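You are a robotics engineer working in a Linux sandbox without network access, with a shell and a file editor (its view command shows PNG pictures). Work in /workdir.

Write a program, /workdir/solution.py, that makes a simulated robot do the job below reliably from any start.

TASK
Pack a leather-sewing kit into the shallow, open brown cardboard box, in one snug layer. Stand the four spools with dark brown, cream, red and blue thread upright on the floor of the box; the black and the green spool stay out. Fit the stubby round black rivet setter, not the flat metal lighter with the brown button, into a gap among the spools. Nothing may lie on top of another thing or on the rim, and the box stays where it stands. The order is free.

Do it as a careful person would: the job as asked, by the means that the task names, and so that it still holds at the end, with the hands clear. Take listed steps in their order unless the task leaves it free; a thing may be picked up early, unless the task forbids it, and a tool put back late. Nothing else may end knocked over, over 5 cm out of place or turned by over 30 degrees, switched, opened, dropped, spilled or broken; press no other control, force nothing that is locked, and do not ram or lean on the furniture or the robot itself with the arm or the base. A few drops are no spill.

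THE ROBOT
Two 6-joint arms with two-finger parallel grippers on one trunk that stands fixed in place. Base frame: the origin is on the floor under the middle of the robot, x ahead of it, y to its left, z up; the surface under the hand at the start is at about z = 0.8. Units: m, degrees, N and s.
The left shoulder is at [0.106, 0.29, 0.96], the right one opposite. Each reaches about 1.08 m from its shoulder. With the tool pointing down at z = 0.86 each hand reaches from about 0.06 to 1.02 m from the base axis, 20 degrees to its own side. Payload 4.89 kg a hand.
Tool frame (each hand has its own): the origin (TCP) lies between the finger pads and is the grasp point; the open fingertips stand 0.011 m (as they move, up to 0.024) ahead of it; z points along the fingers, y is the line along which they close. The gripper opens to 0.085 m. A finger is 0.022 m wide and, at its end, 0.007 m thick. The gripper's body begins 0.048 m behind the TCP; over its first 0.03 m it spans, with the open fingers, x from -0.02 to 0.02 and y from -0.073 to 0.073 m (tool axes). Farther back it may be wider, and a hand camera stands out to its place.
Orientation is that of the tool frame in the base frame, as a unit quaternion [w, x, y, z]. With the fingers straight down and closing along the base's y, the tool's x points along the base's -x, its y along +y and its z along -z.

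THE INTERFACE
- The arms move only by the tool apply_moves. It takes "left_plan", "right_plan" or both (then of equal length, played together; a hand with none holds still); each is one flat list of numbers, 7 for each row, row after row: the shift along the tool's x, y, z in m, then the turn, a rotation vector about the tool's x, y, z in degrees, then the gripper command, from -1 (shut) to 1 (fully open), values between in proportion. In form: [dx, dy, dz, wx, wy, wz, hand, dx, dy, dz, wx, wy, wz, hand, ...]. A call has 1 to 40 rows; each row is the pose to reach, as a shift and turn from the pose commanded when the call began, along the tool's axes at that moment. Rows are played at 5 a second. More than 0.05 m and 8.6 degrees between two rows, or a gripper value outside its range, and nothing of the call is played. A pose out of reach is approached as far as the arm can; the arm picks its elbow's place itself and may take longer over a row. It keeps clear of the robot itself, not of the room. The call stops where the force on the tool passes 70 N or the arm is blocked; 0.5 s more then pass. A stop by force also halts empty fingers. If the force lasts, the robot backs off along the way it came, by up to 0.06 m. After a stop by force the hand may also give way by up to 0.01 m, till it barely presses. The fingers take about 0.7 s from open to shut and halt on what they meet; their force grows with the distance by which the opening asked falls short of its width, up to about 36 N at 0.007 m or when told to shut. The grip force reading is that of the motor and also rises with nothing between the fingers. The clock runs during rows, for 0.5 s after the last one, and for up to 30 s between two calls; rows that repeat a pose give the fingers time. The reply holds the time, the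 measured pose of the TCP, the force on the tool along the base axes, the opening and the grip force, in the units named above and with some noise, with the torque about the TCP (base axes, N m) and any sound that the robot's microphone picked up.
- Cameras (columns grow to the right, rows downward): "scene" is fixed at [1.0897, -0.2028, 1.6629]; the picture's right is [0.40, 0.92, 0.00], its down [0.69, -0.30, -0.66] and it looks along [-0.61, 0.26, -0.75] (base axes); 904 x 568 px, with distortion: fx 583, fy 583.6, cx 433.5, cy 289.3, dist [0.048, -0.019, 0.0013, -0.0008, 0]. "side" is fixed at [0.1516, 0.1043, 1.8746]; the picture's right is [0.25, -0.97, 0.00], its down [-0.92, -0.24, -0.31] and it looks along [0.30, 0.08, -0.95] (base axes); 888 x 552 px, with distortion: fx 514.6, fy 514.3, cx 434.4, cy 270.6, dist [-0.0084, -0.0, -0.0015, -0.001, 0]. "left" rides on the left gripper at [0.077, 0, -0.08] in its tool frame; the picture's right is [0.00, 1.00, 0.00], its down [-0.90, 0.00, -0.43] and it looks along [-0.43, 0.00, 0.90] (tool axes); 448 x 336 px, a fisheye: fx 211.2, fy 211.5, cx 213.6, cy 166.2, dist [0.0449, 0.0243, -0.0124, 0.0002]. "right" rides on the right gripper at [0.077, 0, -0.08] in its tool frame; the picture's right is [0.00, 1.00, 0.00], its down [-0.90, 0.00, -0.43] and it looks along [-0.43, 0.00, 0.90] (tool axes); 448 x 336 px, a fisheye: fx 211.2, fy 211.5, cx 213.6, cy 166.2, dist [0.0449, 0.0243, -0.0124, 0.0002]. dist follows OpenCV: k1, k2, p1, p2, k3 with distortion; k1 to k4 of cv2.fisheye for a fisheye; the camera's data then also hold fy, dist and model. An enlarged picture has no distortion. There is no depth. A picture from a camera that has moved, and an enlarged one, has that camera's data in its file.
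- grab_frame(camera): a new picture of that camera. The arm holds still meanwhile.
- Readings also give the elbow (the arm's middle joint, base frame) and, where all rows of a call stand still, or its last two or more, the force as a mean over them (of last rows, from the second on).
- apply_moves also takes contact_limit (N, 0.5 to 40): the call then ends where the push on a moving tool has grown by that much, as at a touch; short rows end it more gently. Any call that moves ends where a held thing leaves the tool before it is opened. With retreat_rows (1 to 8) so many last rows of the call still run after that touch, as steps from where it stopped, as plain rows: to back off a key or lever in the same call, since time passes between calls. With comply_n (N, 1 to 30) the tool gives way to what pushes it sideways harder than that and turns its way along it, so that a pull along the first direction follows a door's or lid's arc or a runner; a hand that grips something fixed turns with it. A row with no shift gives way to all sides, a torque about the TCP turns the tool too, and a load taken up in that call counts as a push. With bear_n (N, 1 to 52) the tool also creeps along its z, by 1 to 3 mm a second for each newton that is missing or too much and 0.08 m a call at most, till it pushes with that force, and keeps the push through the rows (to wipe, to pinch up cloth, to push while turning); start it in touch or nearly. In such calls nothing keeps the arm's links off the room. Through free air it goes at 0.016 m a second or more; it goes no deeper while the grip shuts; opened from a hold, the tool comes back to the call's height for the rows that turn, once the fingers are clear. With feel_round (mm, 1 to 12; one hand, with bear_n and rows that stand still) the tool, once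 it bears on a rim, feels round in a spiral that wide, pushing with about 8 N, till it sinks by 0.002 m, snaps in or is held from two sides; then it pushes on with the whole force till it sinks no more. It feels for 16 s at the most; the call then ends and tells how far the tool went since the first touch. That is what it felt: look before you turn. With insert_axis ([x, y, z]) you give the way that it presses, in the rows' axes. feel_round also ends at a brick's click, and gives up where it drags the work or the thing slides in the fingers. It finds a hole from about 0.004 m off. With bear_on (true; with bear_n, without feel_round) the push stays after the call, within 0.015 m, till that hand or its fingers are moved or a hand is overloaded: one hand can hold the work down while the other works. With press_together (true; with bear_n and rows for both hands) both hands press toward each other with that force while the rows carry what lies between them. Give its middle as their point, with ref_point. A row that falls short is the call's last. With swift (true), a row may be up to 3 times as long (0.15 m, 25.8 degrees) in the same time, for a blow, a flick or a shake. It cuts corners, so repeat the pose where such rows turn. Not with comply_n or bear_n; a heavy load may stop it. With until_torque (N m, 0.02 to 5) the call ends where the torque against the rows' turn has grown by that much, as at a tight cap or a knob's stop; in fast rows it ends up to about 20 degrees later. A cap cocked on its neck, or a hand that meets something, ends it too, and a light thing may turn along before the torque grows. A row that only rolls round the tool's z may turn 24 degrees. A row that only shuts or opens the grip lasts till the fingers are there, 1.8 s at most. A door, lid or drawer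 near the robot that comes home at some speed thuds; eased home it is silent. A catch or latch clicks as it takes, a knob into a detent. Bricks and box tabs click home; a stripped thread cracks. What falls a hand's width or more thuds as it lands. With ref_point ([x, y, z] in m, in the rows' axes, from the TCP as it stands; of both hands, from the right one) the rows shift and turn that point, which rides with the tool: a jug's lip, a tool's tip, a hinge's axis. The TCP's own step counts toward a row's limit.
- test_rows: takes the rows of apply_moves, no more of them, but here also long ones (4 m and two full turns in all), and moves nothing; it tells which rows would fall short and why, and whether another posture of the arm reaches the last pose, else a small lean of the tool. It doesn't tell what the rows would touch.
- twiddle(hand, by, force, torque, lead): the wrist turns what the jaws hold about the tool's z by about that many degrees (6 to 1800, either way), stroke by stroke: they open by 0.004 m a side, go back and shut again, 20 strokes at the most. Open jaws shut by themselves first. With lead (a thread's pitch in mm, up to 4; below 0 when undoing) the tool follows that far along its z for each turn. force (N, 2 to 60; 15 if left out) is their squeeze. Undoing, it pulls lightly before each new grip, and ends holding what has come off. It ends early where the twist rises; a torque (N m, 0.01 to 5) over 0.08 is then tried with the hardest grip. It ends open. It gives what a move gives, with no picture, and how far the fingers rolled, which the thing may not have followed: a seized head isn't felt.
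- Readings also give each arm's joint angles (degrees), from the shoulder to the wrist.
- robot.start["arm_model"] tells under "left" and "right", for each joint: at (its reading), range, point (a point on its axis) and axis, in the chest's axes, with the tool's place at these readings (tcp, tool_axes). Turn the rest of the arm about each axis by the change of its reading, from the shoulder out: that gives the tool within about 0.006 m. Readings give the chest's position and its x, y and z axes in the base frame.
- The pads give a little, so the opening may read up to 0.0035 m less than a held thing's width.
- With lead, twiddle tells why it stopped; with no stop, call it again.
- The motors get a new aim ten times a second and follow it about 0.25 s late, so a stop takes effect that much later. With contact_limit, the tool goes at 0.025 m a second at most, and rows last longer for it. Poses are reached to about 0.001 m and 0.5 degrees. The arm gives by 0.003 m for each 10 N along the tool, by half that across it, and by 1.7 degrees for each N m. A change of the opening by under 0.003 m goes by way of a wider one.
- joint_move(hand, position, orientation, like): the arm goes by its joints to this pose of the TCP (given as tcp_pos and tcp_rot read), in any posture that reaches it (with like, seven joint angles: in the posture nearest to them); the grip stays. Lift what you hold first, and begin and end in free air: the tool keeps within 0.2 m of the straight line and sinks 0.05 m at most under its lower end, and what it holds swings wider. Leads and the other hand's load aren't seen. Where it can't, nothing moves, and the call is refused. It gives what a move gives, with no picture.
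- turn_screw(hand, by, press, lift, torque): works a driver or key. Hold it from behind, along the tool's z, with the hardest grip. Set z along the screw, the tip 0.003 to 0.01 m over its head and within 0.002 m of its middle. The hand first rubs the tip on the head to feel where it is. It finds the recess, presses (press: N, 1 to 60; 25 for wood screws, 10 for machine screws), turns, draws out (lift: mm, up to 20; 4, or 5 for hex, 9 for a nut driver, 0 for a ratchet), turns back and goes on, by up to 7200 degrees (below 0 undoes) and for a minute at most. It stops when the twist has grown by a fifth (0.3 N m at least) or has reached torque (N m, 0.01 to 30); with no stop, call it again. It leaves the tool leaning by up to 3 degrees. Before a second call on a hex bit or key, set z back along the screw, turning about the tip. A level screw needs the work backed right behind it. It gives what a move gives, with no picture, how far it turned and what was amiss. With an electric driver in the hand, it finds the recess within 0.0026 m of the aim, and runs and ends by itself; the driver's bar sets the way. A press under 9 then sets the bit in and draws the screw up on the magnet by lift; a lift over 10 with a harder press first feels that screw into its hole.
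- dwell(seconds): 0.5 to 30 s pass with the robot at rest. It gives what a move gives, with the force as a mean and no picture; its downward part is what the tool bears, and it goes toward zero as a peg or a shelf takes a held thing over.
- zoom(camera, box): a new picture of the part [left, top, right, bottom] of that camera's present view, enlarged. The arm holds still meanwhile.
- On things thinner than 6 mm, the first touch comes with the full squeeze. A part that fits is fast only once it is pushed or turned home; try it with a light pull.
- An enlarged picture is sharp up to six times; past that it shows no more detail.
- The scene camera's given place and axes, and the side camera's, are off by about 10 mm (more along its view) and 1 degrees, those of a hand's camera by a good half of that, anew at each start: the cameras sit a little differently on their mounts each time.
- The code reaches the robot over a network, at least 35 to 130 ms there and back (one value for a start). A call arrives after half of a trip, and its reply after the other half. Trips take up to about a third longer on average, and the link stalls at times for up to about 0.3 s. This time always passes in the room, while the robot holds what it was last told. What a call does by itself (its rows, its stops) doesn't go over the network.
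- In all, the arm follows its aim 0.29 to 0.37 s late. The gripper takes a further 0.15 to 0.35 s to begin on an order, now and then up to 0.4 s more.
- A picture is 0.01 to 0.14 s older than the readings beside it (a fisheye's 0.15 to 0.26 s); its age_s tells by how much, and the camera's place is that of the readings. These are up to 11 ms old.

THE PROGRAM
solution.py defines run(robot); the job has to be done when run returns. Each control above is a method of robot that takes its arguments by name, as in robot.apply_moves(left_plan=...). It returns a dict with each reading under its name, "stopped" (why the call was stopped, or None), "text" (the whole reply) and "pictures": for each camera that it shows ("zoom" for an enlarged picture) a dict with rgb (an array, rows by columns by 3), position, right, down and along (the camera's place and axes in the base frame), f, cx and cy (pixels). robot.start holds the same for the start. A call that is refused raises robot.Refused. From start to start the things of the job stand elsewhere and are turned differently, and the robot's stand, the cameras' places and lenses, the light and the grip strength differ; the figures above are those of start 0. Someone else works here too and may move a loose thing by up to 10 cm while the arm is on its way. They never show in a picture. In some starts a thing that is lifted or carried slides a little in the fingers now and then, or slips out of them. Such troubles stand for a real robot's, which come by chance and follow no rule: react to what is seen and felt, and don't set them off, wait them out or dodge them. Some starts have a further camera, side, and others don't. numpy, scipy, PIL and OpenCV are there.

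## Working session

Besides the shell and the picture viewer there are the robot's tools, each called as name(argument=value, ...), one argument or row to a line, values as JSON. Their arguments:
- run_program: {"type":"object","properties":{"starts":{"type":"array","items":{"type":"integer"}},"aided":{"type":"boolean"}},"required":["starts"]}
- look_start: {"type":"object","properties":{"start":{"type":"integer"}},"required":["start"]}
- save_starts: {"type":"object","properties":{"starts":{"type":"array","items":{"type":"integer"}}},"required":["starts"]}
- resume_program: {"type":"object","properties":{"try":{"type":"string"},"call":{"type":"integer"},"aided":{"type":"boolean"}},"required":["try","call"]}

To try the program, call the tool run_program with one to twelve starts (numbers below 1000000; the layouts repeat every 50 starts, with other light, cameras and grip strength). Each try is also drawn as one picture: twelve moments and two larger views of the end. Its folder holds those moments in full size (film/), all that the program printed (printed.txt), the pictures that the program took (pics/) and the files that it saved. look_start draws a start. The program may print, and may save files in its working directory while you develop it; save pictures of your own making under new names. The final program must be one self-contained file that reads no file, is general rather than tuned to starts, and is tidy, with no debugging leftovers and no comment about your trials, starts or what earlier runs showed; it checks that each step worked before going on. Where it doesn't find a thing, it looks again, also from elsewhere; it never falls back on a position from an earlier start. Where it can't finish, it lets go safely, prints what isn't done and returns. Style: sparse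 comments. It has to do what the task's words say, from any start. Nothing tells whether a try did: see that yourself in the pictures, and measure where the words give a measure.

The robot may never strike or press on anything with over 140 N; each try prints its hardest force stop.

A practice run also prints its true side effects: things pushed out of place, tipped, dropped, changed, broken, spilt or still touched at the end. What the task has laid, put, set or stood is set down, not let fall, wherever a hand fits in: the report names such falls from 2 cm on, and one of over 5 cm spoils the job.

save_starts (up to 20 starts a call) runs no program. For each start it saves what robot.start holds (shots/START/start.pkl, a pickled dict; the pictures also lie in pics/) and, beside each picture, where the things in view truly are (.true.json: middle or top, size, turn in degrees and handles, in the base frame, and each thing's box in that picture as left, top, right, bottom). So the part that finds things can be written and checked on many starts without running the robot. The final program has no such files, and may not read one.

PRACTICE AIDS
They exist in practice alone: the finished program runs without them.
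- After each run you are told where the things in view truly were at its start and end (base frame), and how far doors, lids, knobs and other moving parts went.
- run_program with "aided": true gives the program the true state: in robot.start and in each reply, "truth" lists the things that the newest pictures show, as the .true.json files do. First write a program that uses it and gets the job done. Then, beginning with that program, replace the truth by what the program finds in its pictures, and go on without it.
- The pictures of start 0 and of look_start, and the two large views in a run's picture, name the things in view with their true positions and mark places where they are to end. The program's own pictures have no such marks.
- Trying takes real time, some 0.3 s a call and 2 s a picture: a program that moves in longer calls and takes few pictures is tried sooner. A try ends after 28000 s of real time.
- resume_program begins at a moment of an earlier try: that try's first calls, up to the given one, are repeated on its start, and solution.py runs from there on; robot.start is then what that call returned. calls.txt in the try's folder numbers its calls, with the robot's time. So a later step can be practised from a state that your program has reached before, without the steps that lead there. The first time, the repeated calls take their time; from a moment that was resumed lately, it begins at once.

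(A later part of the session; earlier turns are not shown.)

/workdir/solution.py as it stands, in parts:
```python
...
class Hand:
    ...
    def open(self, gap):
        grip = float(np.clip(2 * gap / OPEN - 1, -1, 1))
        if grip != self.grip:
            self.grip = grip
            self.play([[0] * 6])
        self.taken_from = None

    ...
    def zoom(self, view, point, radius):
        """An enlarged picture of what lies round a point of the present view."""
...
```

run_program(
  starts=[40,41,42,43,44,45,46,47,48,49],
  aided=false,
)

```text
start 40: the program ran to its end; ended at 437 s after 303 calls; force stops 0; side effects: none; picture: runs/023_start40/film.png
truly, at the start (base frame, m): thread spool middle [0.517, 0.508, 0.823], turned 96.0 degrees; gift box top [0.538, 0.159, 0.804], turned 93.0 degrees; thread spool middle [0.468, 0.303, 0.823], turned 12.0 degrees; thread spool middle [0.438, -0.265, 0.823], turned -165.0 degrees; thread spool middle [0.559, -0.268, 0.823], turned 51.0 degrees; rivet setter middle [0.855, 0.087, 0.81], turned -85.0 degrees; moving jaw middle [0.809, 0.272, 0.935], slid to 0.0 (shut -0.006, open 0.015); clamp knob middle [0.76, 0.253, 0.88], turned to 0.0 degrees (shut -660.0, open 1800.0); unstitched key pouch middle [0.905, 0.297, 1.06], turned -87.0 degrees; wool dauber middle [0.687, -0.093, 0.807], turned 112.0 degrees; wool dauber middle [0.702, -0.044, 0.807], turned 120.0 degrees; harness needle middle [0.953, 0.282, 1.079], turned -82.0 degrees; sanding block middle [0.655, -0.22, 0.815], turned -85.0 degrees; waxed thread middle [0.947, 0.307, 0.928]; gift box middle [0.538, 0.159, 0.82], turned 93.0 degrees; granite slab middle [0.919, 0.331, 0.815], turned -89.0 degrees
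truly, at the end (base frame, m): thread spool middle [0.501, 0.123, 0.827], turned 101.0 degrees; gift box top [0.537, 0.158, 0.804], turned 93.0 degrees; thread spool middle [0.575, 0.125, 0.827], turned 13.0 degrees; thread spool middle [0.572, 0.195, 0.827], turned -156.0 degrees; thread spool middle [0.496, 0.192, 0.827], turned 74.0 degrees; rivet setter middle [0.538, 0.156, 0.814], turned 3.0 degrees; hard felt block middle [0.68, -0.54, 0.809], turned -70.0 degrees; edge slicker middle [0.688, -0.37, 0.812], turned -8.0 degrees; glue brush middle [0.63, 0.7, 0.805], turned -86.0 degrees; edge burnisher plug middle [0.805, -0.597, 0.9], turned 180.0 degrees
truly, parts that move: moving jaw slides from -6 (shut) to 15 (open) mm: 0 at the start, 0 to 0 on the way, 0 at the end; clamp knob turns from -660 (shut) to 1800 (open) degrees: 0 at the start, 0 to 0 on the way, 0 at the end; lighter button slides from 0 (shut) to 3 (open) mm: -0 at the start, -0 to -0 on the way, -0 at the end; orange pouch flap turns from 0 (shut) to 165 (open) degrees: -0 at the start, -0 to -0 on the way, -0 at the end
Trying again: it slipped out of the fingers.
Trying again: it slipped out of the fingers.
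The kit is packed.

start 41: the program ran to its end; ended at 331 s after 232 calls; force stops 0; side effects: none; picture: runs/023_start41/film.png
truly, at the start (base frame, m): thread spool middle [0.386, 0.079, 0.823], turned 69.0 degrees; gift box top [0.5, -0.038, 0.804], turned -95.0 degrees; thread spool middle [0.494, 0.068, 0.823], turned -95.0 degrees; thread spool middle [0.352, -0.136, 0.823], turned 80.0 degrees; thread spool middle [0.424, -0.369, 0.823], turned -12.0 degrees; rivet setter middle [0.855, 0.037, 0.81], turned -85.0 degrees; edge slicker middle [0.688, -0.42, 0.812], turned -8.0 degrees; hard felt block middle [0.68, -0.59, 0.809], turned -70.0 degrees; edge burnisher plug middle [0.805, -0.647, 0.9], turned 180.0 degrees; leather coaster middle [0.775, -0.35, 0.802], turned -30.0 degrees; sanding block middle [0.655, -0.27, 0.815], turned -85.0 degrees; leather coaster middle [0.87, -0.42, 0.802], turned -60.0 degrees; wax tin lid middle [0.88, -0.54, 0.818], turned -90.0 degrees; clamp knob middle [0.76, 0.203, 0.88], turned to 0.0 degrees (shut -660.0, open 1800.0); moving jaw middle [0.809, 0.222, 0.935], slid to 0.0 (shut -0.006, open 0.015); wax tin middle [0.88, -0.54, 0.81], turned -90.0 degrees
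truly, at the end (base frame, m): thread spool middle [0.461, -0.068, 0.827], turned 68.0 degrees; gift box top [0.501, -0.038, 0.804], turned -95.0 degrees; thread spool middle [0.535, -0.076, 0.827], turned 24.0 degrees; thread spool middle [0.541, -0.005, 0.827], turned 65.0 degrees; thread spool middle [0.467, 0.0, 0.827], turned -20.0 degrees; rivet setter middle [0.5, -0.038, 0.814], turned -5.0 degrees; glue brush middle [0.63, 0.65, 0.805], turned -86.0 degrees; edge slicker middle [0.688, -0.42, 0.812], turned -8.0 degrees; hard felt block middle [0.68, -0.59, 0.809], turned -70.0 degrees; sanding block middle [0.655, -0.27, 0.815], turned -85.0 degrees; edge burnisher plug middle [0.805, -0.647, 0.9], turned 180.0 degrees
truly, parts that move: clamp knob turns from -660 (shut) to 1800 (open) degrees: 0 at the start, 0 to 0 on the way, 0 at the end; moving jaw slides from -6 (shut) to 15 (open) mm: 0 at the start, 0 to 0 on the way, 0 at the end; lighter button slides from 0 (shut) to 3 (open) mm: -0 at the start, -0 to -0 on the way, -0 at the end
The kit is packed.

start 42: the program ran to its end; ended at 404 s after 296 calls; force stops 0; side effects: none; picture: runs/023_start42/film.png
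truly, at the start (base frame, m): thread spool middle [0.486, 0.354, 0.823], turned -61.0 degrees; gift box top [0.456, 0.054, 0.804], turned -55.0 degrees; thread spool middle [0.6, 0.107, 0.823], turned -76.0 degrees; thread spool middle [0.585, -0.306, 0.823], turned -85.0 degrees; thread spool middle [0.586, -0.485, 0.823], turned -37.0 degrees; rivet setter middle [0.905, 0.087, 0.81], turned -85.0 degrees; edge slicker middle [0.738, -0.37, 0.812], turned -8.0 degrees; hard felt block middle [0.73, -0.54, 0.809], turned -70.0 degrees; edge burnisher plug middle [0.855, -0.597, 0.9], turned 180.0 degrees; sanding block middle [0.705, -0.22, 0.815], turned -85.0 degrees; gift box middle [0.456, 0.054, 0.82], turned -55.0 degrees; leather coaster middle [0.825, -0.3, 0.802], turned -30.0 degrees; clamp knob middle [0.81, 0.253, 0.88], turned to 0.0 degrees (shut -660.0, open 1800.0); moving jaw middle [0.859, 0.272, 0.935], slid to 0.0 (shut -0.006, open 0.015); leather coaster middle [0.92, -0.37, 0.802], turned -60.0 degrees; wax tin lid middle [0.93, -0.49, 0.818], turned -90.0 degrees
truly, at the end (base frame, m): thread spool middle [0.508, 0.048, 0.827], turned -141.0 degrees; gift box top [0.457, 0.055, 0.804], turned -54.0 degrees; thread spool middle [0.448, 0.005, 0.827], turned -77.0 degrees; thread spool middle [0.466, 0.104, 0.827], turned -84.0 degrees; thread spool middle [0.407, 0.064, 0.827], turned 149.0 degrees; rivet setter middle [0.46, 0.055, 0.814], turned 35.0 degrees; hard felt block middle [0.73, -0.54, 0.809], turned -70.0 degrees; glue brush middle [0.68, 0.7, 0.805], turned -86.0 degrees; edge slicker middle [0.738, -0.37, 0.812], turned -8.0 degrees
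truly, parts that move: clamp knob turns from -660 (shut) to 1800 (open) degrees: 0 at the start, 0 to 0 on the way, 0 at the end; moving jaw slides from -6 (shut) to 15 (open) mm: 0 at the start, 0 to 0 on the way, 0 at the end; lighter button slides from 0 (shut) to 3 (open) mm: -0 at the start, -0 to -0 on the way, -0 at the end
Trying again: it slipped out of the fingers.
The kit is packed.

start 43: the program ran to its end; ended at 336 s after 245 calls; force stops 0; side effects: none; picture: runs/023_start43/film.png
truly, at the start (base frame, m): thread spool middle [0.468, -0.124, 0.823], turned -106.0 degrees; gift box top [0.473, -0.234, 0.804], turned 86.0 degrees; thread spool middle [0.296, 0.088, 0.823], turned -52.0 degrees; thread spool middle [0.511, -0.47, 0.823], turned -177.0 degrees; thread spool middle [0.4, -0.537, 0.823], turned 171.0 degrees; rivet setter middle [0.805, 0.087, 0.81], turned -85.0 degrees; wool dauber middle [0.652, -0.044, 0.807], turned 120.0 degrees; wool dauber middle [0.637, -0.093, 0.807], turned 112.0 degrees; gift box middle [0.473, -0.234, 0.82], turned 86.0 degrees; hard felt block middle [0.63, -0.54, 0.809], turned -70.0 degrees; edge slicker middle [0.638, -0.37, 0.812], turned -8.0 degrees; sanding block middle [0.605, -0.22, 0.815], turned -85.0 degrees; edge burnisher plug middle [0.755, -0.597, 0.9], turned -180.0 degrees; clamp knob middle [0.71, 0.253, 0.88], turned to 0.0 degrees (shut -660.0, open 1800.0); moving jaw middle [0.759, 0.273, 0.935], slid to 0.0 (shut -0.006, open 0.015); leather panel middle [0.775, -0.13, 0.801], turned -98.0 degrees
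truly, at the end (base frame, m): thread spool middle [0.508, -0.271, 0.827], turned -136.0 degrees; gift box top [0.474, -0.234, 0.804], turned 86.0 degrees; thread spool middle [0.435, -0.267, 0.827], turned -51.0 degrees; thread spool middle [0.439, -0.197, 0.827], turned -177.0 degrees; thread spool middle [0.514, -0.201, 0.827], turned 170.0 degrees; rivet setter middle [0.477, -0.235, 0.814], turned -4.0 degrees; hard felt block middle [0.63, -0.54, 0.809], turned -70.0 degrees; edge slicker middle [0.638, -0.37, 0.812], turned -8.0 degrees; edge burnisher plug middle [0.755, -0.597, 0.9], turned -180.0 degrees; gift box middle [0.474, -0.234, 0.82], turned 86.0 degrees; glue brush middle [0.58, 0.7, 0.805], turned -86.0 degrees; moving jaw middle [0.759, 0.273, 0.935], slid to 0.0 (shut -0.006, open 0.015); clamp knob middle [0.71, 0.253, 0.88], turned to 0.0 degrees (shut -660.0, open 1800.0); sanding block middle [0.605, -0.22, 0.815], turned -85.0 degrees; door key middle [0.726, 0.634, 0.802], turned -10.0 degrees
truly, parts that move: clamp knob turns from -660 (shut) to 1800 (open) degrees: 0 at the start, 0 to 0 on the way, 0 at the end; moving jaw slides from -6 (shut) to 15 (open) mm: 0 at the start, 0 to 0 on the way, 0 at the end; lighter button slides from 0 (shut) to 3 (open) mm: -0 at the start, -0 to -0 on the way, -0 at the end
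The kit is packed.

start 44: the program ran to its end; ended at 355 s after 252 calls; force stops 0; side effects: none; picture: runs/023_start44/film.png
truly, at the start (base frame, m): thread spool middle [0.512, 0.251, 0.823], turned 10.0 degrees; gift box top [0.444, -0.209, 0.804], turned 162.0 degrees; thread spool middle [0.552, -0.031, 0.823], turned 46.0 degrees; thread spool middle [0.525, -0.533, 0.823], turned -80.0 degrees; thread spool middle [0.567, -0.451, 0.823], turned 65.0 degrees; rivet setter middle [0.855, 0.087, 0.81], turned -85.0 degrees; edge slicker middle [0.688, -0.37, 0.812], turned -8.0 degrees; wool dauber middle [0.702, -0.044, 0.807], turned 120.0 degrees; wool dauber middle [0.687, -0.093, 0.807], turned 112.0 degrees; clamp knob middle [0.76, 0.253, 0.88], turned to 0.0 degrees (shut -660.0, open 1800.0); hard felt block middle [0.68, -0.54, 0.809], turned -70.0 degrees; sanding block middle [0.655, -0.22, 0.815], turned -85.0 degrees; edge burnisher plug middle [0.805, -0.597, 0.9], turned -180.0 degrees; moving jaw middle [0.809, 0.273, 0.935], slid to 0.0 (shut -0.006, open 0.015); leather coaster middle [0.775, -0.3, 0.802], turned -30.0 degrees; gift box middle [0.444, -0.209, 0.82], turned 162.0 degrees
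truly, at the end (base frame, m): thread spool middle [0.467, -0.252, 0.827], turned 9.0 degrees; gift box top [0.445, -0.208, 0.804], turned 162.0 degrees; thread spool middle [0.4, -0.233, 0.827], turned 49.0 degrees; thread spool middle [0.49, -0.183, 0.827], turned -82.0 degrees; thread spool middle [0.425, -0.161, 0.827], turned 64.0 degrees; rivet setter middle [0.442, -0.206, 0.814], turned -108.0 degrees; hard felt block middle [0.68, -0.54, 0.809], turned -70.0 degrees; edge slicker middle [0.688, -0.37, 0.812], turned -8.0 degrees; gift box middle [0.445, -0.208, 0.82], turned 162.0 degrees; glue brush middle [0.63, 0.7, 0.805], turned -86.0 degrees; edge burnisher plug middle [0.805, -0.597, 0.9], turned -180.0 degrees
truly, parts that move: clamp knob turns from -660 (shut) to 1800 (open) degrees: 0 at the start, 0 to 0 on the way, 0 at the end; moving jaw slides from -6 (shut) to 15 (open) mm: 0 at the start, 0 to 0 on the way, 0 at the end; lighter button slides from 0 (shut) to 3 (open) mm: -0 at the start, -0 to -0 on the way, -0 at the end
The kit is packed.

start 45: the program ran to its end; ended at 338 s after 257 calls; force stops 0; side effects: none; picture: runs/023_start45/film.png
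truly, at the start (base frame, m): thread spool middle [0.37, 0.165, 0.823], turned 8.0 degrees; gift box top [0.411, -0.034, 0.804], turned -169.0 degrees; thread spool middle [0.502, 0.19, 0.823], turned -65.0 degrees; thread spool middle [0.481, -0.222, 0.823], turned 101.0 degrees; thread spool middle [0.537, -0.459, 0.823], turned -10.0 degrees; rivet setter middle [0.855, 0.137, 0.81], turned -85.0 degrees; clamp knob middle [0.76, 0.303, 0.88], turned to 0.0 degrees (shut -660.0, open 1800.0); moving jaw middle [0.809, 0.322, 0.935], slid to 0.0 (shut -0.006, open 0.015); sanding block middle [0.655, -0.17, 0.815], turned -85.0 degrees; edge slicker middle [0.688, -0.32, 0.812], turned -8.0 degrees; unstitched key pouch middle [0.906, 0.347, 1.06], turned -87.0 degrees; wool dauber middle [0.702, 0.006, 0.807], turned 120.0 degrees; wool dauber middle [0.687, -0.043, 0.807], turned 112.0 degrees; leather coaster middle [0.775, -0.25, 0.802], turned -30.0 degrees; gift box middle [0.411, -0.034, 0.82], turned -169.0 degrees; mini lighter middle [0.869, 0.122, 0.806], turned -75.0 degrees
truly, at the end (base frame, m): thread spool middle [0.452, -0.063, 0.827], turned -172.0 degrees; gift box top [0.411, -0.033, 0.804], turned -169.0 degrees; thread spool middle [0.384, -0.075, 0.827], turned -62.0 degrees; thread spool middle [0.368, -0.004, 0.827], turned 102.0 degrees; thread spool middle [0.437, 0.009, 0.827], turned -10.0 degrees; rivet setter middle [0.409, -0.036, 0.814], turned -78.0 degrees; hard felt block middle [0.68, -0.49, 0.809], turned -70.0 degrees; edge burnisher plug middle [0.805, -0.547, 0.9], turned 180.0 degrees; edge slicker middle [0.688, -0.32, 0.812], turned -8.0 degrees; clamp knob middle [0.76, 0.303, 0.88], turned to 0.0 degrees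 (shut -660.0, open 1800.0); moving jaw middle [0.809, 0.322, 0.935], slid to 0.0 (shut -0.006, open 0.015); glue brush middle [0.63, 0.75, 0.805], turned -86.0 degrees
truly, parts that move: clamp knob turns from -660 (shut) to 1800 (open) degrees: 0 at the start, 0 to 0 on the way, 0 at the end; moving jaw slides from -6 (shut) to 15 (open) mm: 0 at the start, 0 to 0 on the way, 0 at the end; lighter button slides from 0 (shut) to 3 (open) mm: -0 at the start, -0 to -0 on the way, -0 at the end
The kit is packed.

start 46: the program ran to its end; ended at 326 s after 237 calls; force stops 0; side effects: none; picture: runs/023_start46/film.png
truly, at the start (base frame, m): thread spool middle [0.496, 0.055, 0.823], turned -103.0 degrees; gift box top [0.458, -0.169, 0.804], turned 78.0 degrees; thread spool middle [0.369, 0.089, 0.823], turned -26.0 degrees; thread spool middle [0.578, -0.425, 0.823], turned -68.0 degrees; thread spool middle [0.473, -0.365, 0.823], turned 110.0 degrees; rivet setter middle [0.855, 0.137, 0.81], turned -85.0 degrees; edge burnisher plug middle [0.805, -0.547, 0.9], turned 180.0 degrees; hard felt block middle [0.68, -0.49, 0.809], turned -70.0 degrees; wool dauber middle [0.702, 0.006, 0.807], turned 120.0 degrees; wool dauber middle [0.687, -0.043, 0.807], turned 112.0 degrees; edge slicker middle [0.688, -0.32, 0.812], turned -8.0 degrees; clamp knob middle [0.76, 0.303, 0.88], turned to 0.0 degrees (shut -660.0, open 1800.0); sanding block middle [0.655, -0.17, 0.815], turned -85.0 degrees; gift box middle [0.458, -0.169, 0.82], turned 78.0 degrees; moving jaw middle [0.809, 0.322, 0.935], slid to 0.0 (shut -0.006, open 0.015); wax tin lid middle [0.88, -0.44, 0.818], turned -90.0 degrees
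truly, at the end (base frame, m): thread spool middle [0.489, -0.21, 0.827], turned -104.0 degrees; gift box top [0.459, -0.168, 0.804], turned 78.0 degrees; thread spool middle [0.414, -0.194, 0.827], turned -27.0 degrees; thread spool middle [0.502, -0.141, 0.827], turned -69.0 degrees; thread spool middle [0.43, -0.127, 0.827], turned 108.0 degrees; rivet setter middle [0.459, -0.17, 0.814], turned -11.0 degrees; hard felt block middle [0.68, -0.49, 0.809], turned -70.0 degrees; edge burnisher plug middle [0.805, -0.547, 0.9], turned 180.0 degrees; edge slicker middle [0.688, -0.32, 0.812], turned -8.0 degrees; clamp knob middle [0.76, 0.303, 0.88], turned to 0.0 degrees (shut -660.0, open 1800.0); moving jaw middle [0.809, 0.322, 0.935], slid to 0.0 (shut -0.006, open 0.015); gift box middle [0.459, -0.168, 0.82], turned 78.0 degrees; glue brush middle [0.63, 0.75, 0.805], turned -86.0 degrees
truly, parts that move: clamp knob turns from -660 (shut) to 1800 (open) degrees: 0 at the start, 0 to 0 on the way, 0 at the end; moving jaw slides from -6 (shut) to 15 (open) mm: 0 at the start, 0 to 0 on the way, 0 at the end; lighter button slides from 0 (shut) to 3 (open) mm: -0 at the start, -0 to -0 on the way, -0 at the end
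The kit is packed.

start 47: the program ran to its end; ended at 329 s after 241 calls; force stops 0; side effects: none; picture: runs/023_start47/film.png
truly, at the start (base frame, m): thread spool middle [0.368, -0.064, 0.823], turned -160.0 degrees; gift box top [0.337, -0.34, 0.804], turned -158.0 degrees; thread spool middle [0.467, -0.006, 0.823], turned 124.0 degrees; thread spool middle [0.301, -0.184, 0.823], turned -89.0 degrees; thread spool middle [0.458, -0.207, 0.823], turned -59.0 degrees; rivet setter middle [0.805, 0.037, 0.81], turned -85.0 degrees; hard felt block middle [0.63, -0.59, 0.809], turned -70.0 degrees; edge slicker middle [0.638, -0.42, 0.812], turned -8.0 degrees; edge burnisher plug middle [0.755, -0.647, 0.9], turned 180.0 degrees; wool dauber middle [0.652, -0.094, 0.807], turned 120.0 degrees; clamp knob middle [0.71, 0.203, 0.88], turned to 0.0 degrees (shut -660.0, open 1800.0); wool dauber middle [0.637, -0.143, 0.807], turned 112.0 degrees; leather coaster middle [0.725, -0.35, 0.802], turned -30.0 degrees; moving jaw middle [0.759, 0.222, 0.935], slid to 0.0 (shut -0.006, open 0.015); sanding block middle [0.605, -0.27, 0.815], turned -85.0 degrees; wax tin lid middle [0.83, -0.54, 0.818], turned -90.0 degrees
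truly, at the end (base frame, m): thread spool middle [0.383, -0.358, 0.827], turned -160.0 degrees; gift box top [0.338, -0.339, 0.804], turned -158.0 degrees; thread spool middle [0.356, -0.29, 0.827], turned 125.0 degrees; thread spool middle [0.319, -0.386, 0.827], turned -89.0 degrees; thread spool middle [0.291, -0.317, 0.827], turned -51.0 degrees; rivet setter middle [0.337, -0.337, 0.814], turned -68.0 degrees; gift box middle [0.338, -0.339, 0.82], turned -158.0 degrees; edge slicker middle [0.638, -0.42, 0.812], turned -8.0 degrees; hard felt block middle [0.63, -0.59, 0.809], turned -70.0 degrees; glue brush middle [0.58, 0.65, 0.805], turned -86.0 degrees; sanding block middle [0.605, -0.27, 0.815], turned -85.0 degrees; edge burnisher plug middle [0.755, -0.647, 0.9], turned 180.0 degrees; door key middle [0.726, 0.584, 0.802], turned -10.0 degrees; leather coaster middle [0.725, -0.35, 0.802], turned -30.0 degrees; moving jaw middle [0.759, 0.222, 0.935], slid to 0.0 (shut -0.006, open 0.015); magnetic key pouch middle [0.715, 0.67, 0.804], turned -84.0 degrees
truly, parts that move: clamp knob turns from -660 (shut) to 1800 (open) degrees: 0 at the start, 0 to 0 on the way, 0 at the end; moving jaw slides from -6 (shut) to 15 (open) mm: 0 at the start, 0 to 0 on the way, 0 at the end; lighter button slides from 0 (shut) to 3 (open) mm: -0 at the start, -0 to -0 on the way, -0 at the end
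The kit is packed.

start 48: the program ran to its end; ended at 346 s after 252 calls; force stops 0; side effects: none; picture: runs/023_start48/film.png
truly, at the start (base frame, m): thread spool middle [0.513, 0.508, 0.823], turned 74.0 degrees; gift box top [0.379, 0.152, 0.804], turned 8.0 degrees; thread spool middle [0.437, 0.334, 0.823], turned 24.0 degrees; thread spool middle [0.402, -0.102, 0.823], turned -29.0 degrees; thread spool middle [0.405, -0.262, 0.823], turned -76.0 degrees; rivet setter middle [0.805, 0.087, 0.81], turned -85.0 degrees; wool dauber middle [0.637, -0.093, 0.807], turned 112.0 degrees; wool dauber middle [0.652, -0.044, 0.807], turned 120.0 degrees; sanding block middle [0.605, -0.22, 0.815], turned -85.0 degrees; leather panel middle [0.775, -0.13, 0.801], turned -98.0 degrees; moving jaw middle [0.759, 0.272, 0.935], slid to 0.0 (shut -0.006, open 0.015); clamp knob middle [0.71, 0.253, 0.88], turned to 0.0 degrees (shut -660.0, open 1800.0); leather coaster middle [0.725, -0.3, 0.802], turned -30.0 degrees; mini lighter middle [0.819, 0.072, 0.806], turned -75.0 degrees; edge slicker middle [0.638, -0.37, 0.812], turned -8.0 degrees; unstitched key pouch middle [0.855, 0.297, 1.06], turned -87.0 degrees
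truly, at the end (base frame, m): thread spool middle [0.419, 0.12, 0.827], turned 74.0 degrees; gift box top [0.379, 0.151, 0.804], turned 9.0 degrees; thread spool middle [0.351, 0.111, 0.827], turned 24.0 degrees; thread spool middle [0.408, 0.193, 0.827], turned -28.0 degrees; thread spool middle [0.341, 0.184, 0.827], turned -75.0 degrees; rivet setter middle [0.377, 0.152, 0.814], turned -82.0 degrees; hard felt block middle [0.63, -0.54, 0.809], turned -70.0 degrees; edge slicker middle [0.638, -0.37, 0.812], turned -8.0 degrees; edge burnisher plug middle [0.755, -0.597, 0.9], turned 180.0 degrees; glue brush middle [0.58, 0.7, 0.805], turned -86.0 degrees; moving jaw middle [0.759, 0.272, 0.935], slid to 0.0 (shut -0.006, open 0.015); clamp knob middle [0.71, 0.253, 0.88], turned to 0.0 degrees (shut -660.0, open 1800.0); sanding block middle [0.605, -0.22, 0.815], turned -85.0 degrees
truly, parts that move: moving jaw slides from -6 (shut) to 15 (open) mm: 0 at the start, 0 to 0 on the way, 0 at the end; clamp knob turns from -660 (shut) to 1800 (open) degrees: 0 at the start, 0 to 0 on the way, 0 at the end; orange pouch flap turns from 0 (shut) to 165 (open) degrees: -0 at the start, -0 to -0 on the way, -0 at the end; lighter button slides from 0 (shut) to 3 (open) mm: -0 at the start, -0 to -0 on the way, -0 at the end
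The kit is packed.

start 49: the program ran to its end; ended at 336 s after 242 calls; force stops 0; side effects: none; picture: runs/023_start49/film.png
truly, at the start (base frame, m): thread spool middle [0.406, 0.273, 0.823], turned -71.0 degrees; gift box top [0.541, 0.058, 0.804], turned 92.0 degrees; thread spool middle [0.421, 0.34, 0.823], turned 97.0 degrees; thread spool middle [0.5, -0.32, 0.823], turned -157.0 degrees; thread spool middle [0.356, -0.079, 0.823], turned -68.0 degrees; rivet setter middle [0.855, 0.087, 0.81], turned -85.0 degrees; sanding block middle [0.655, -0.22, 0.815], turned -85.0 degrees; wool dauber middle [0.687, -0.093, 0.807], turned 112.0 degrees; edge slicker middle [0.688, -0.37, 0.812], turned -8.0 degrees; wool dauber middle [0.702, -0.044, 0.807], turned 120.0 degrees; clamp knob middle [0.76, 0.253, 0.88], turned to 0.0 degrees (shut -660.0, open 1800.0); moving jaw middle [0.809, 0.272, 0.935], slid to 0.0 (shut -0.006, open 0.015); leather coaster middle [0.775, -0.3, 0.802], turned -30.0 degrees; gift box middle [0.541, 0.058, 0.82], turned 92.0 degrees; leather panel middle [0.825, -0.13, 0.801], turned -98.0 degrees; unstitched key pouch middle [0.905, 0.297, 1.06], turned -87.0 degrees
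truly, at the end (base frame, m): thread spool middle [0.58, 0.026, 0.827], turned -70.0 degrees; gift box top [0.541, 0.058, 0.804], turned 92.0 degrees; thread spool middle [0.505, 0.024, 0.827], turned 98.0 degrees; thread spool middle [0.502, 0.092, 0.827], turned -155.0 degrees; thread spool middle [0.577, 0.095, 0.827], turned -68.0 degrees; rivet setter middle [0.542, 0.058, 0.814], turned 2.0 degrees; hard felt block middle [0.68, -0.54, 0.809], turned -70.0 degrees; edge slicker middle [0.688, -0.37, 0.812], turned -8.0 degrees; glue brush middle [0.63, 0.7, 0.805], turned -86.0 degrees; edge burnisher plug middle [0.805, -0.597, 0.9], turned 180.0 degrees
truly, parts that move: clamp knob turns from -660 (shut) to 1800 (open) degrees: 0 at the start, 0 to 0 on the way, 0 at the end; moving jaw slides from -6 (shut) to 15 (open) mm: 0 at the start, 0 to 0 on the way, 0 at the end; lighter button slides from 0 (shut) to 3 (open) mm: -0 at the start, -0 to -0 on the way, -0 at the end
The kit is packed.
```

```bash
cd /workdir; python - <<'E'
from PIL import Image, ImageDraw
import glob,os
def sheet(fs,labels,W,H,n,out):
    rows=(len(fs)+n-1)//n
    im=Image.new('RGB',(W*n,H*rows))
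    for k,f in enumerate(fs):
        p=Image.open(f).convert('RGB'); p.thumbnail((W,H))
        ImageDraw.Draw(p).text((2,2),labels[k],fill=(255,255,0))
        im.paste(p,((k%n)*W,(k//n)*H))
    im.save(out)
fs=[sorted(glob.glob(f'runs/02[123]_start{s}/pics/*zoom.png'))[-1] for s in range(20,50)]
sheet(fs,[str(s) for s in range(20,50)],250,250,6,'v/ends_all.png')
for s in (30,40,42):
    fs=[f for f in sorted(glob.glob(f'runs/02[23]_start{s}/pics/*.png')) if int(os.path.basename(f)[:3])>54 and 'zoom' not in f]
    sheet(fs,[f'{s} '+os.path.basename(f)[:-4] for f in fs],224,168,7,f'v/slips{s}.png')
ims=[Image.open(f'v/slips{s}.png') for s in (30,40,42)]
print([i.size for i in ims])
E
grep -c slipped runs/02[123]_start*/printed.txt | grep -v ':0'; grep -h -v -e slipped -e 'is packed' runs/02[123]_start*/printed.txt; cmp solution.py runs/023_start49/solution.py && echo same
```

```text
[(1568, 672), (1568, 672), (1568, 672)]
runs/021_start21/printed.txt:2
runs/021_start25/printed.txt:1
runs/021_start27/printed.txt:3
runs/022_start30/printed.txt:1
runs/023_start40/printed.txt:2
runs/023_start42/printed.txt:1
same
```

View /workdir/v/ends_all.png

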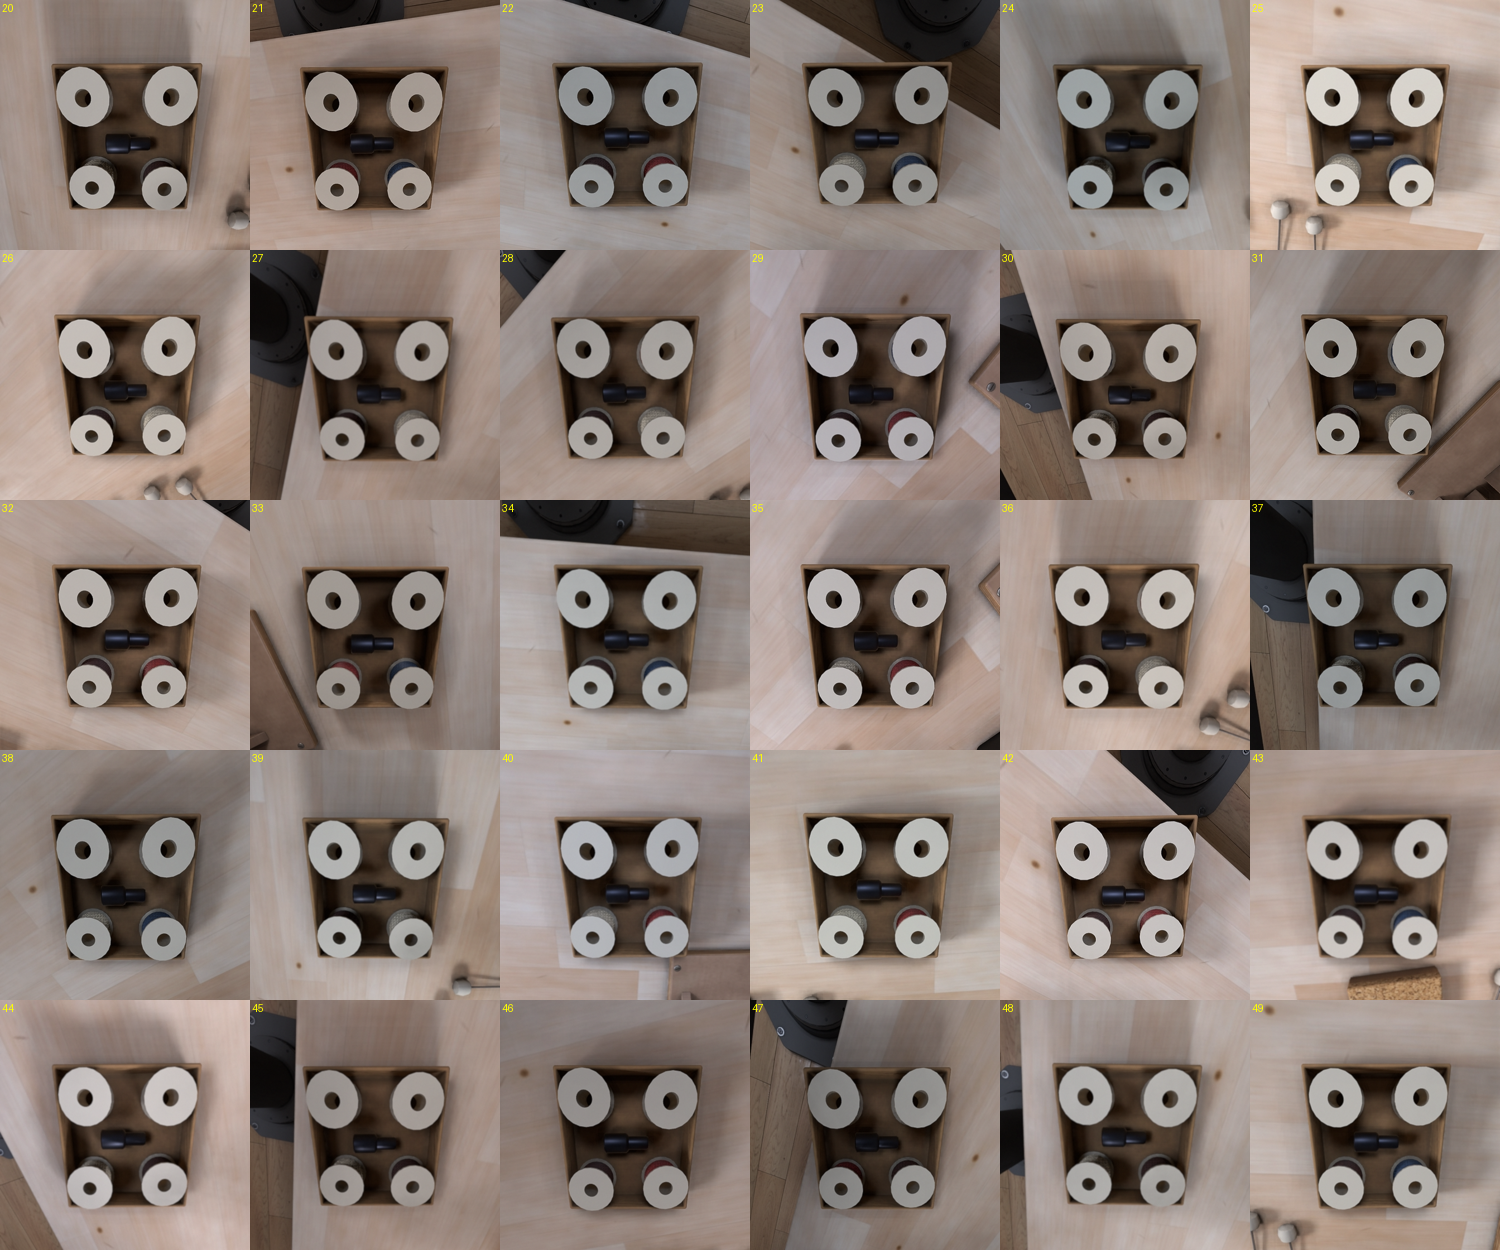

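View /workdir/v/slips30.png

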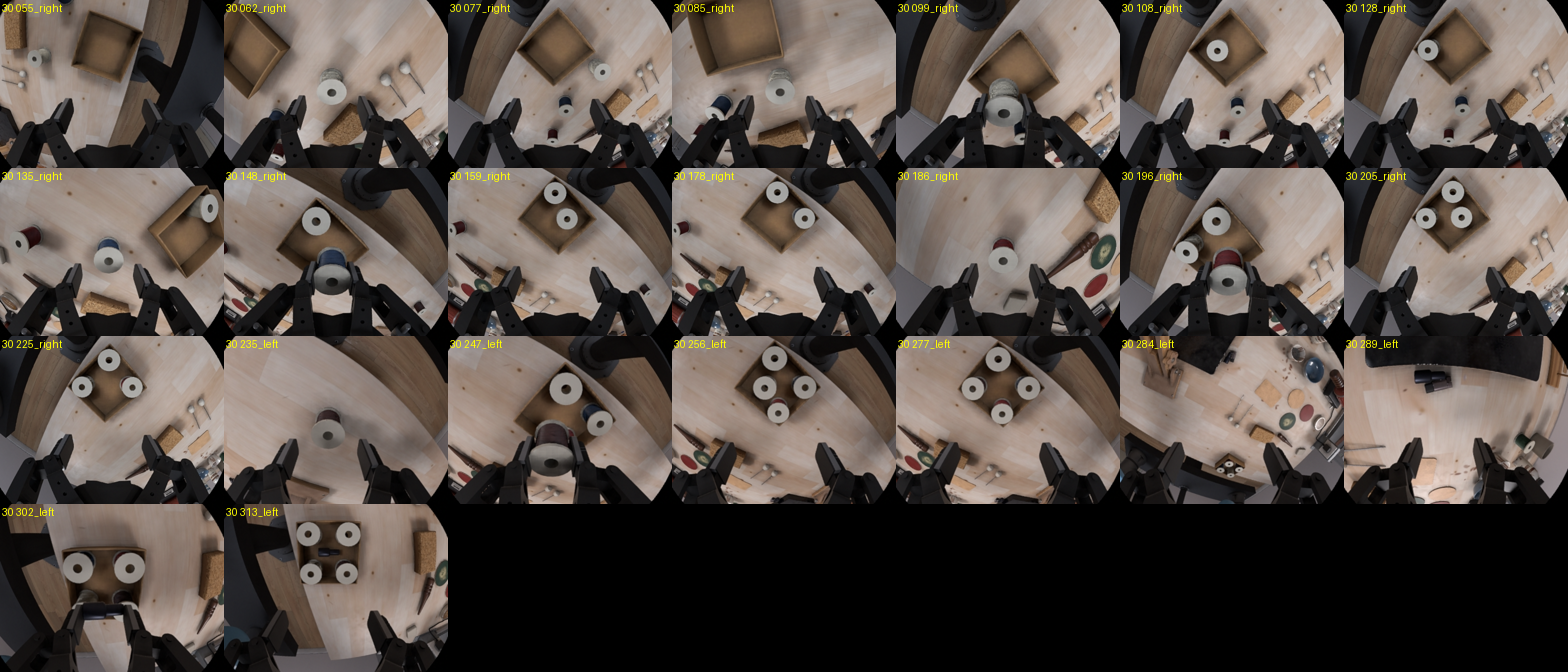

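View /workdir/v/slips40.png

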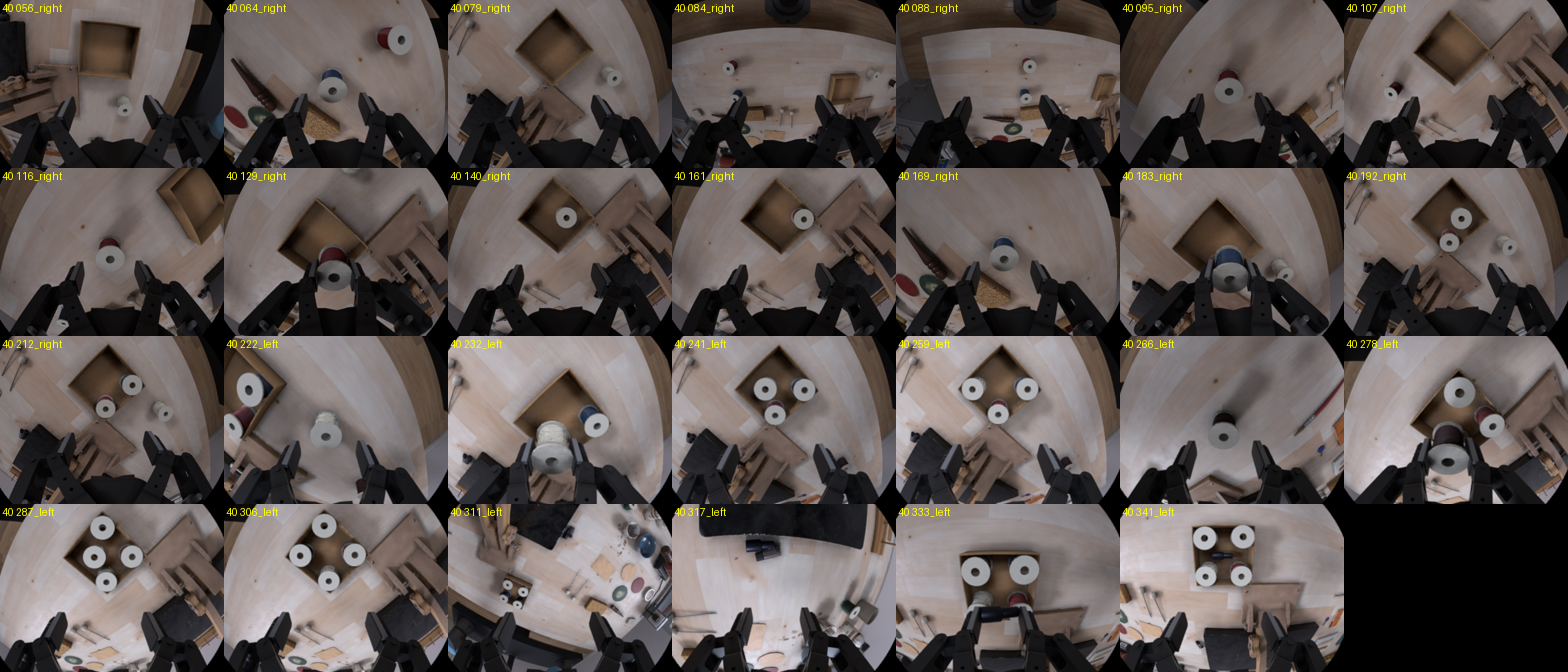

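View /workdir/v/slips42.png

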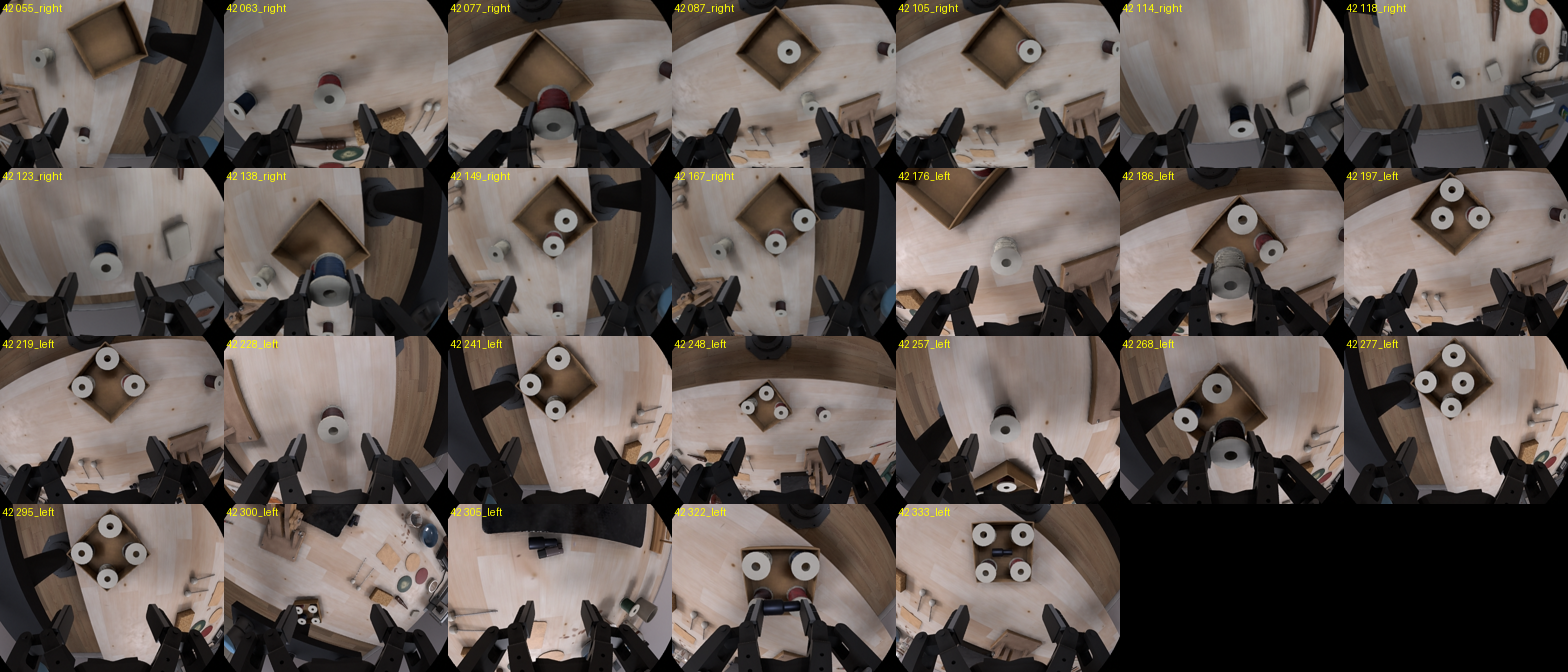

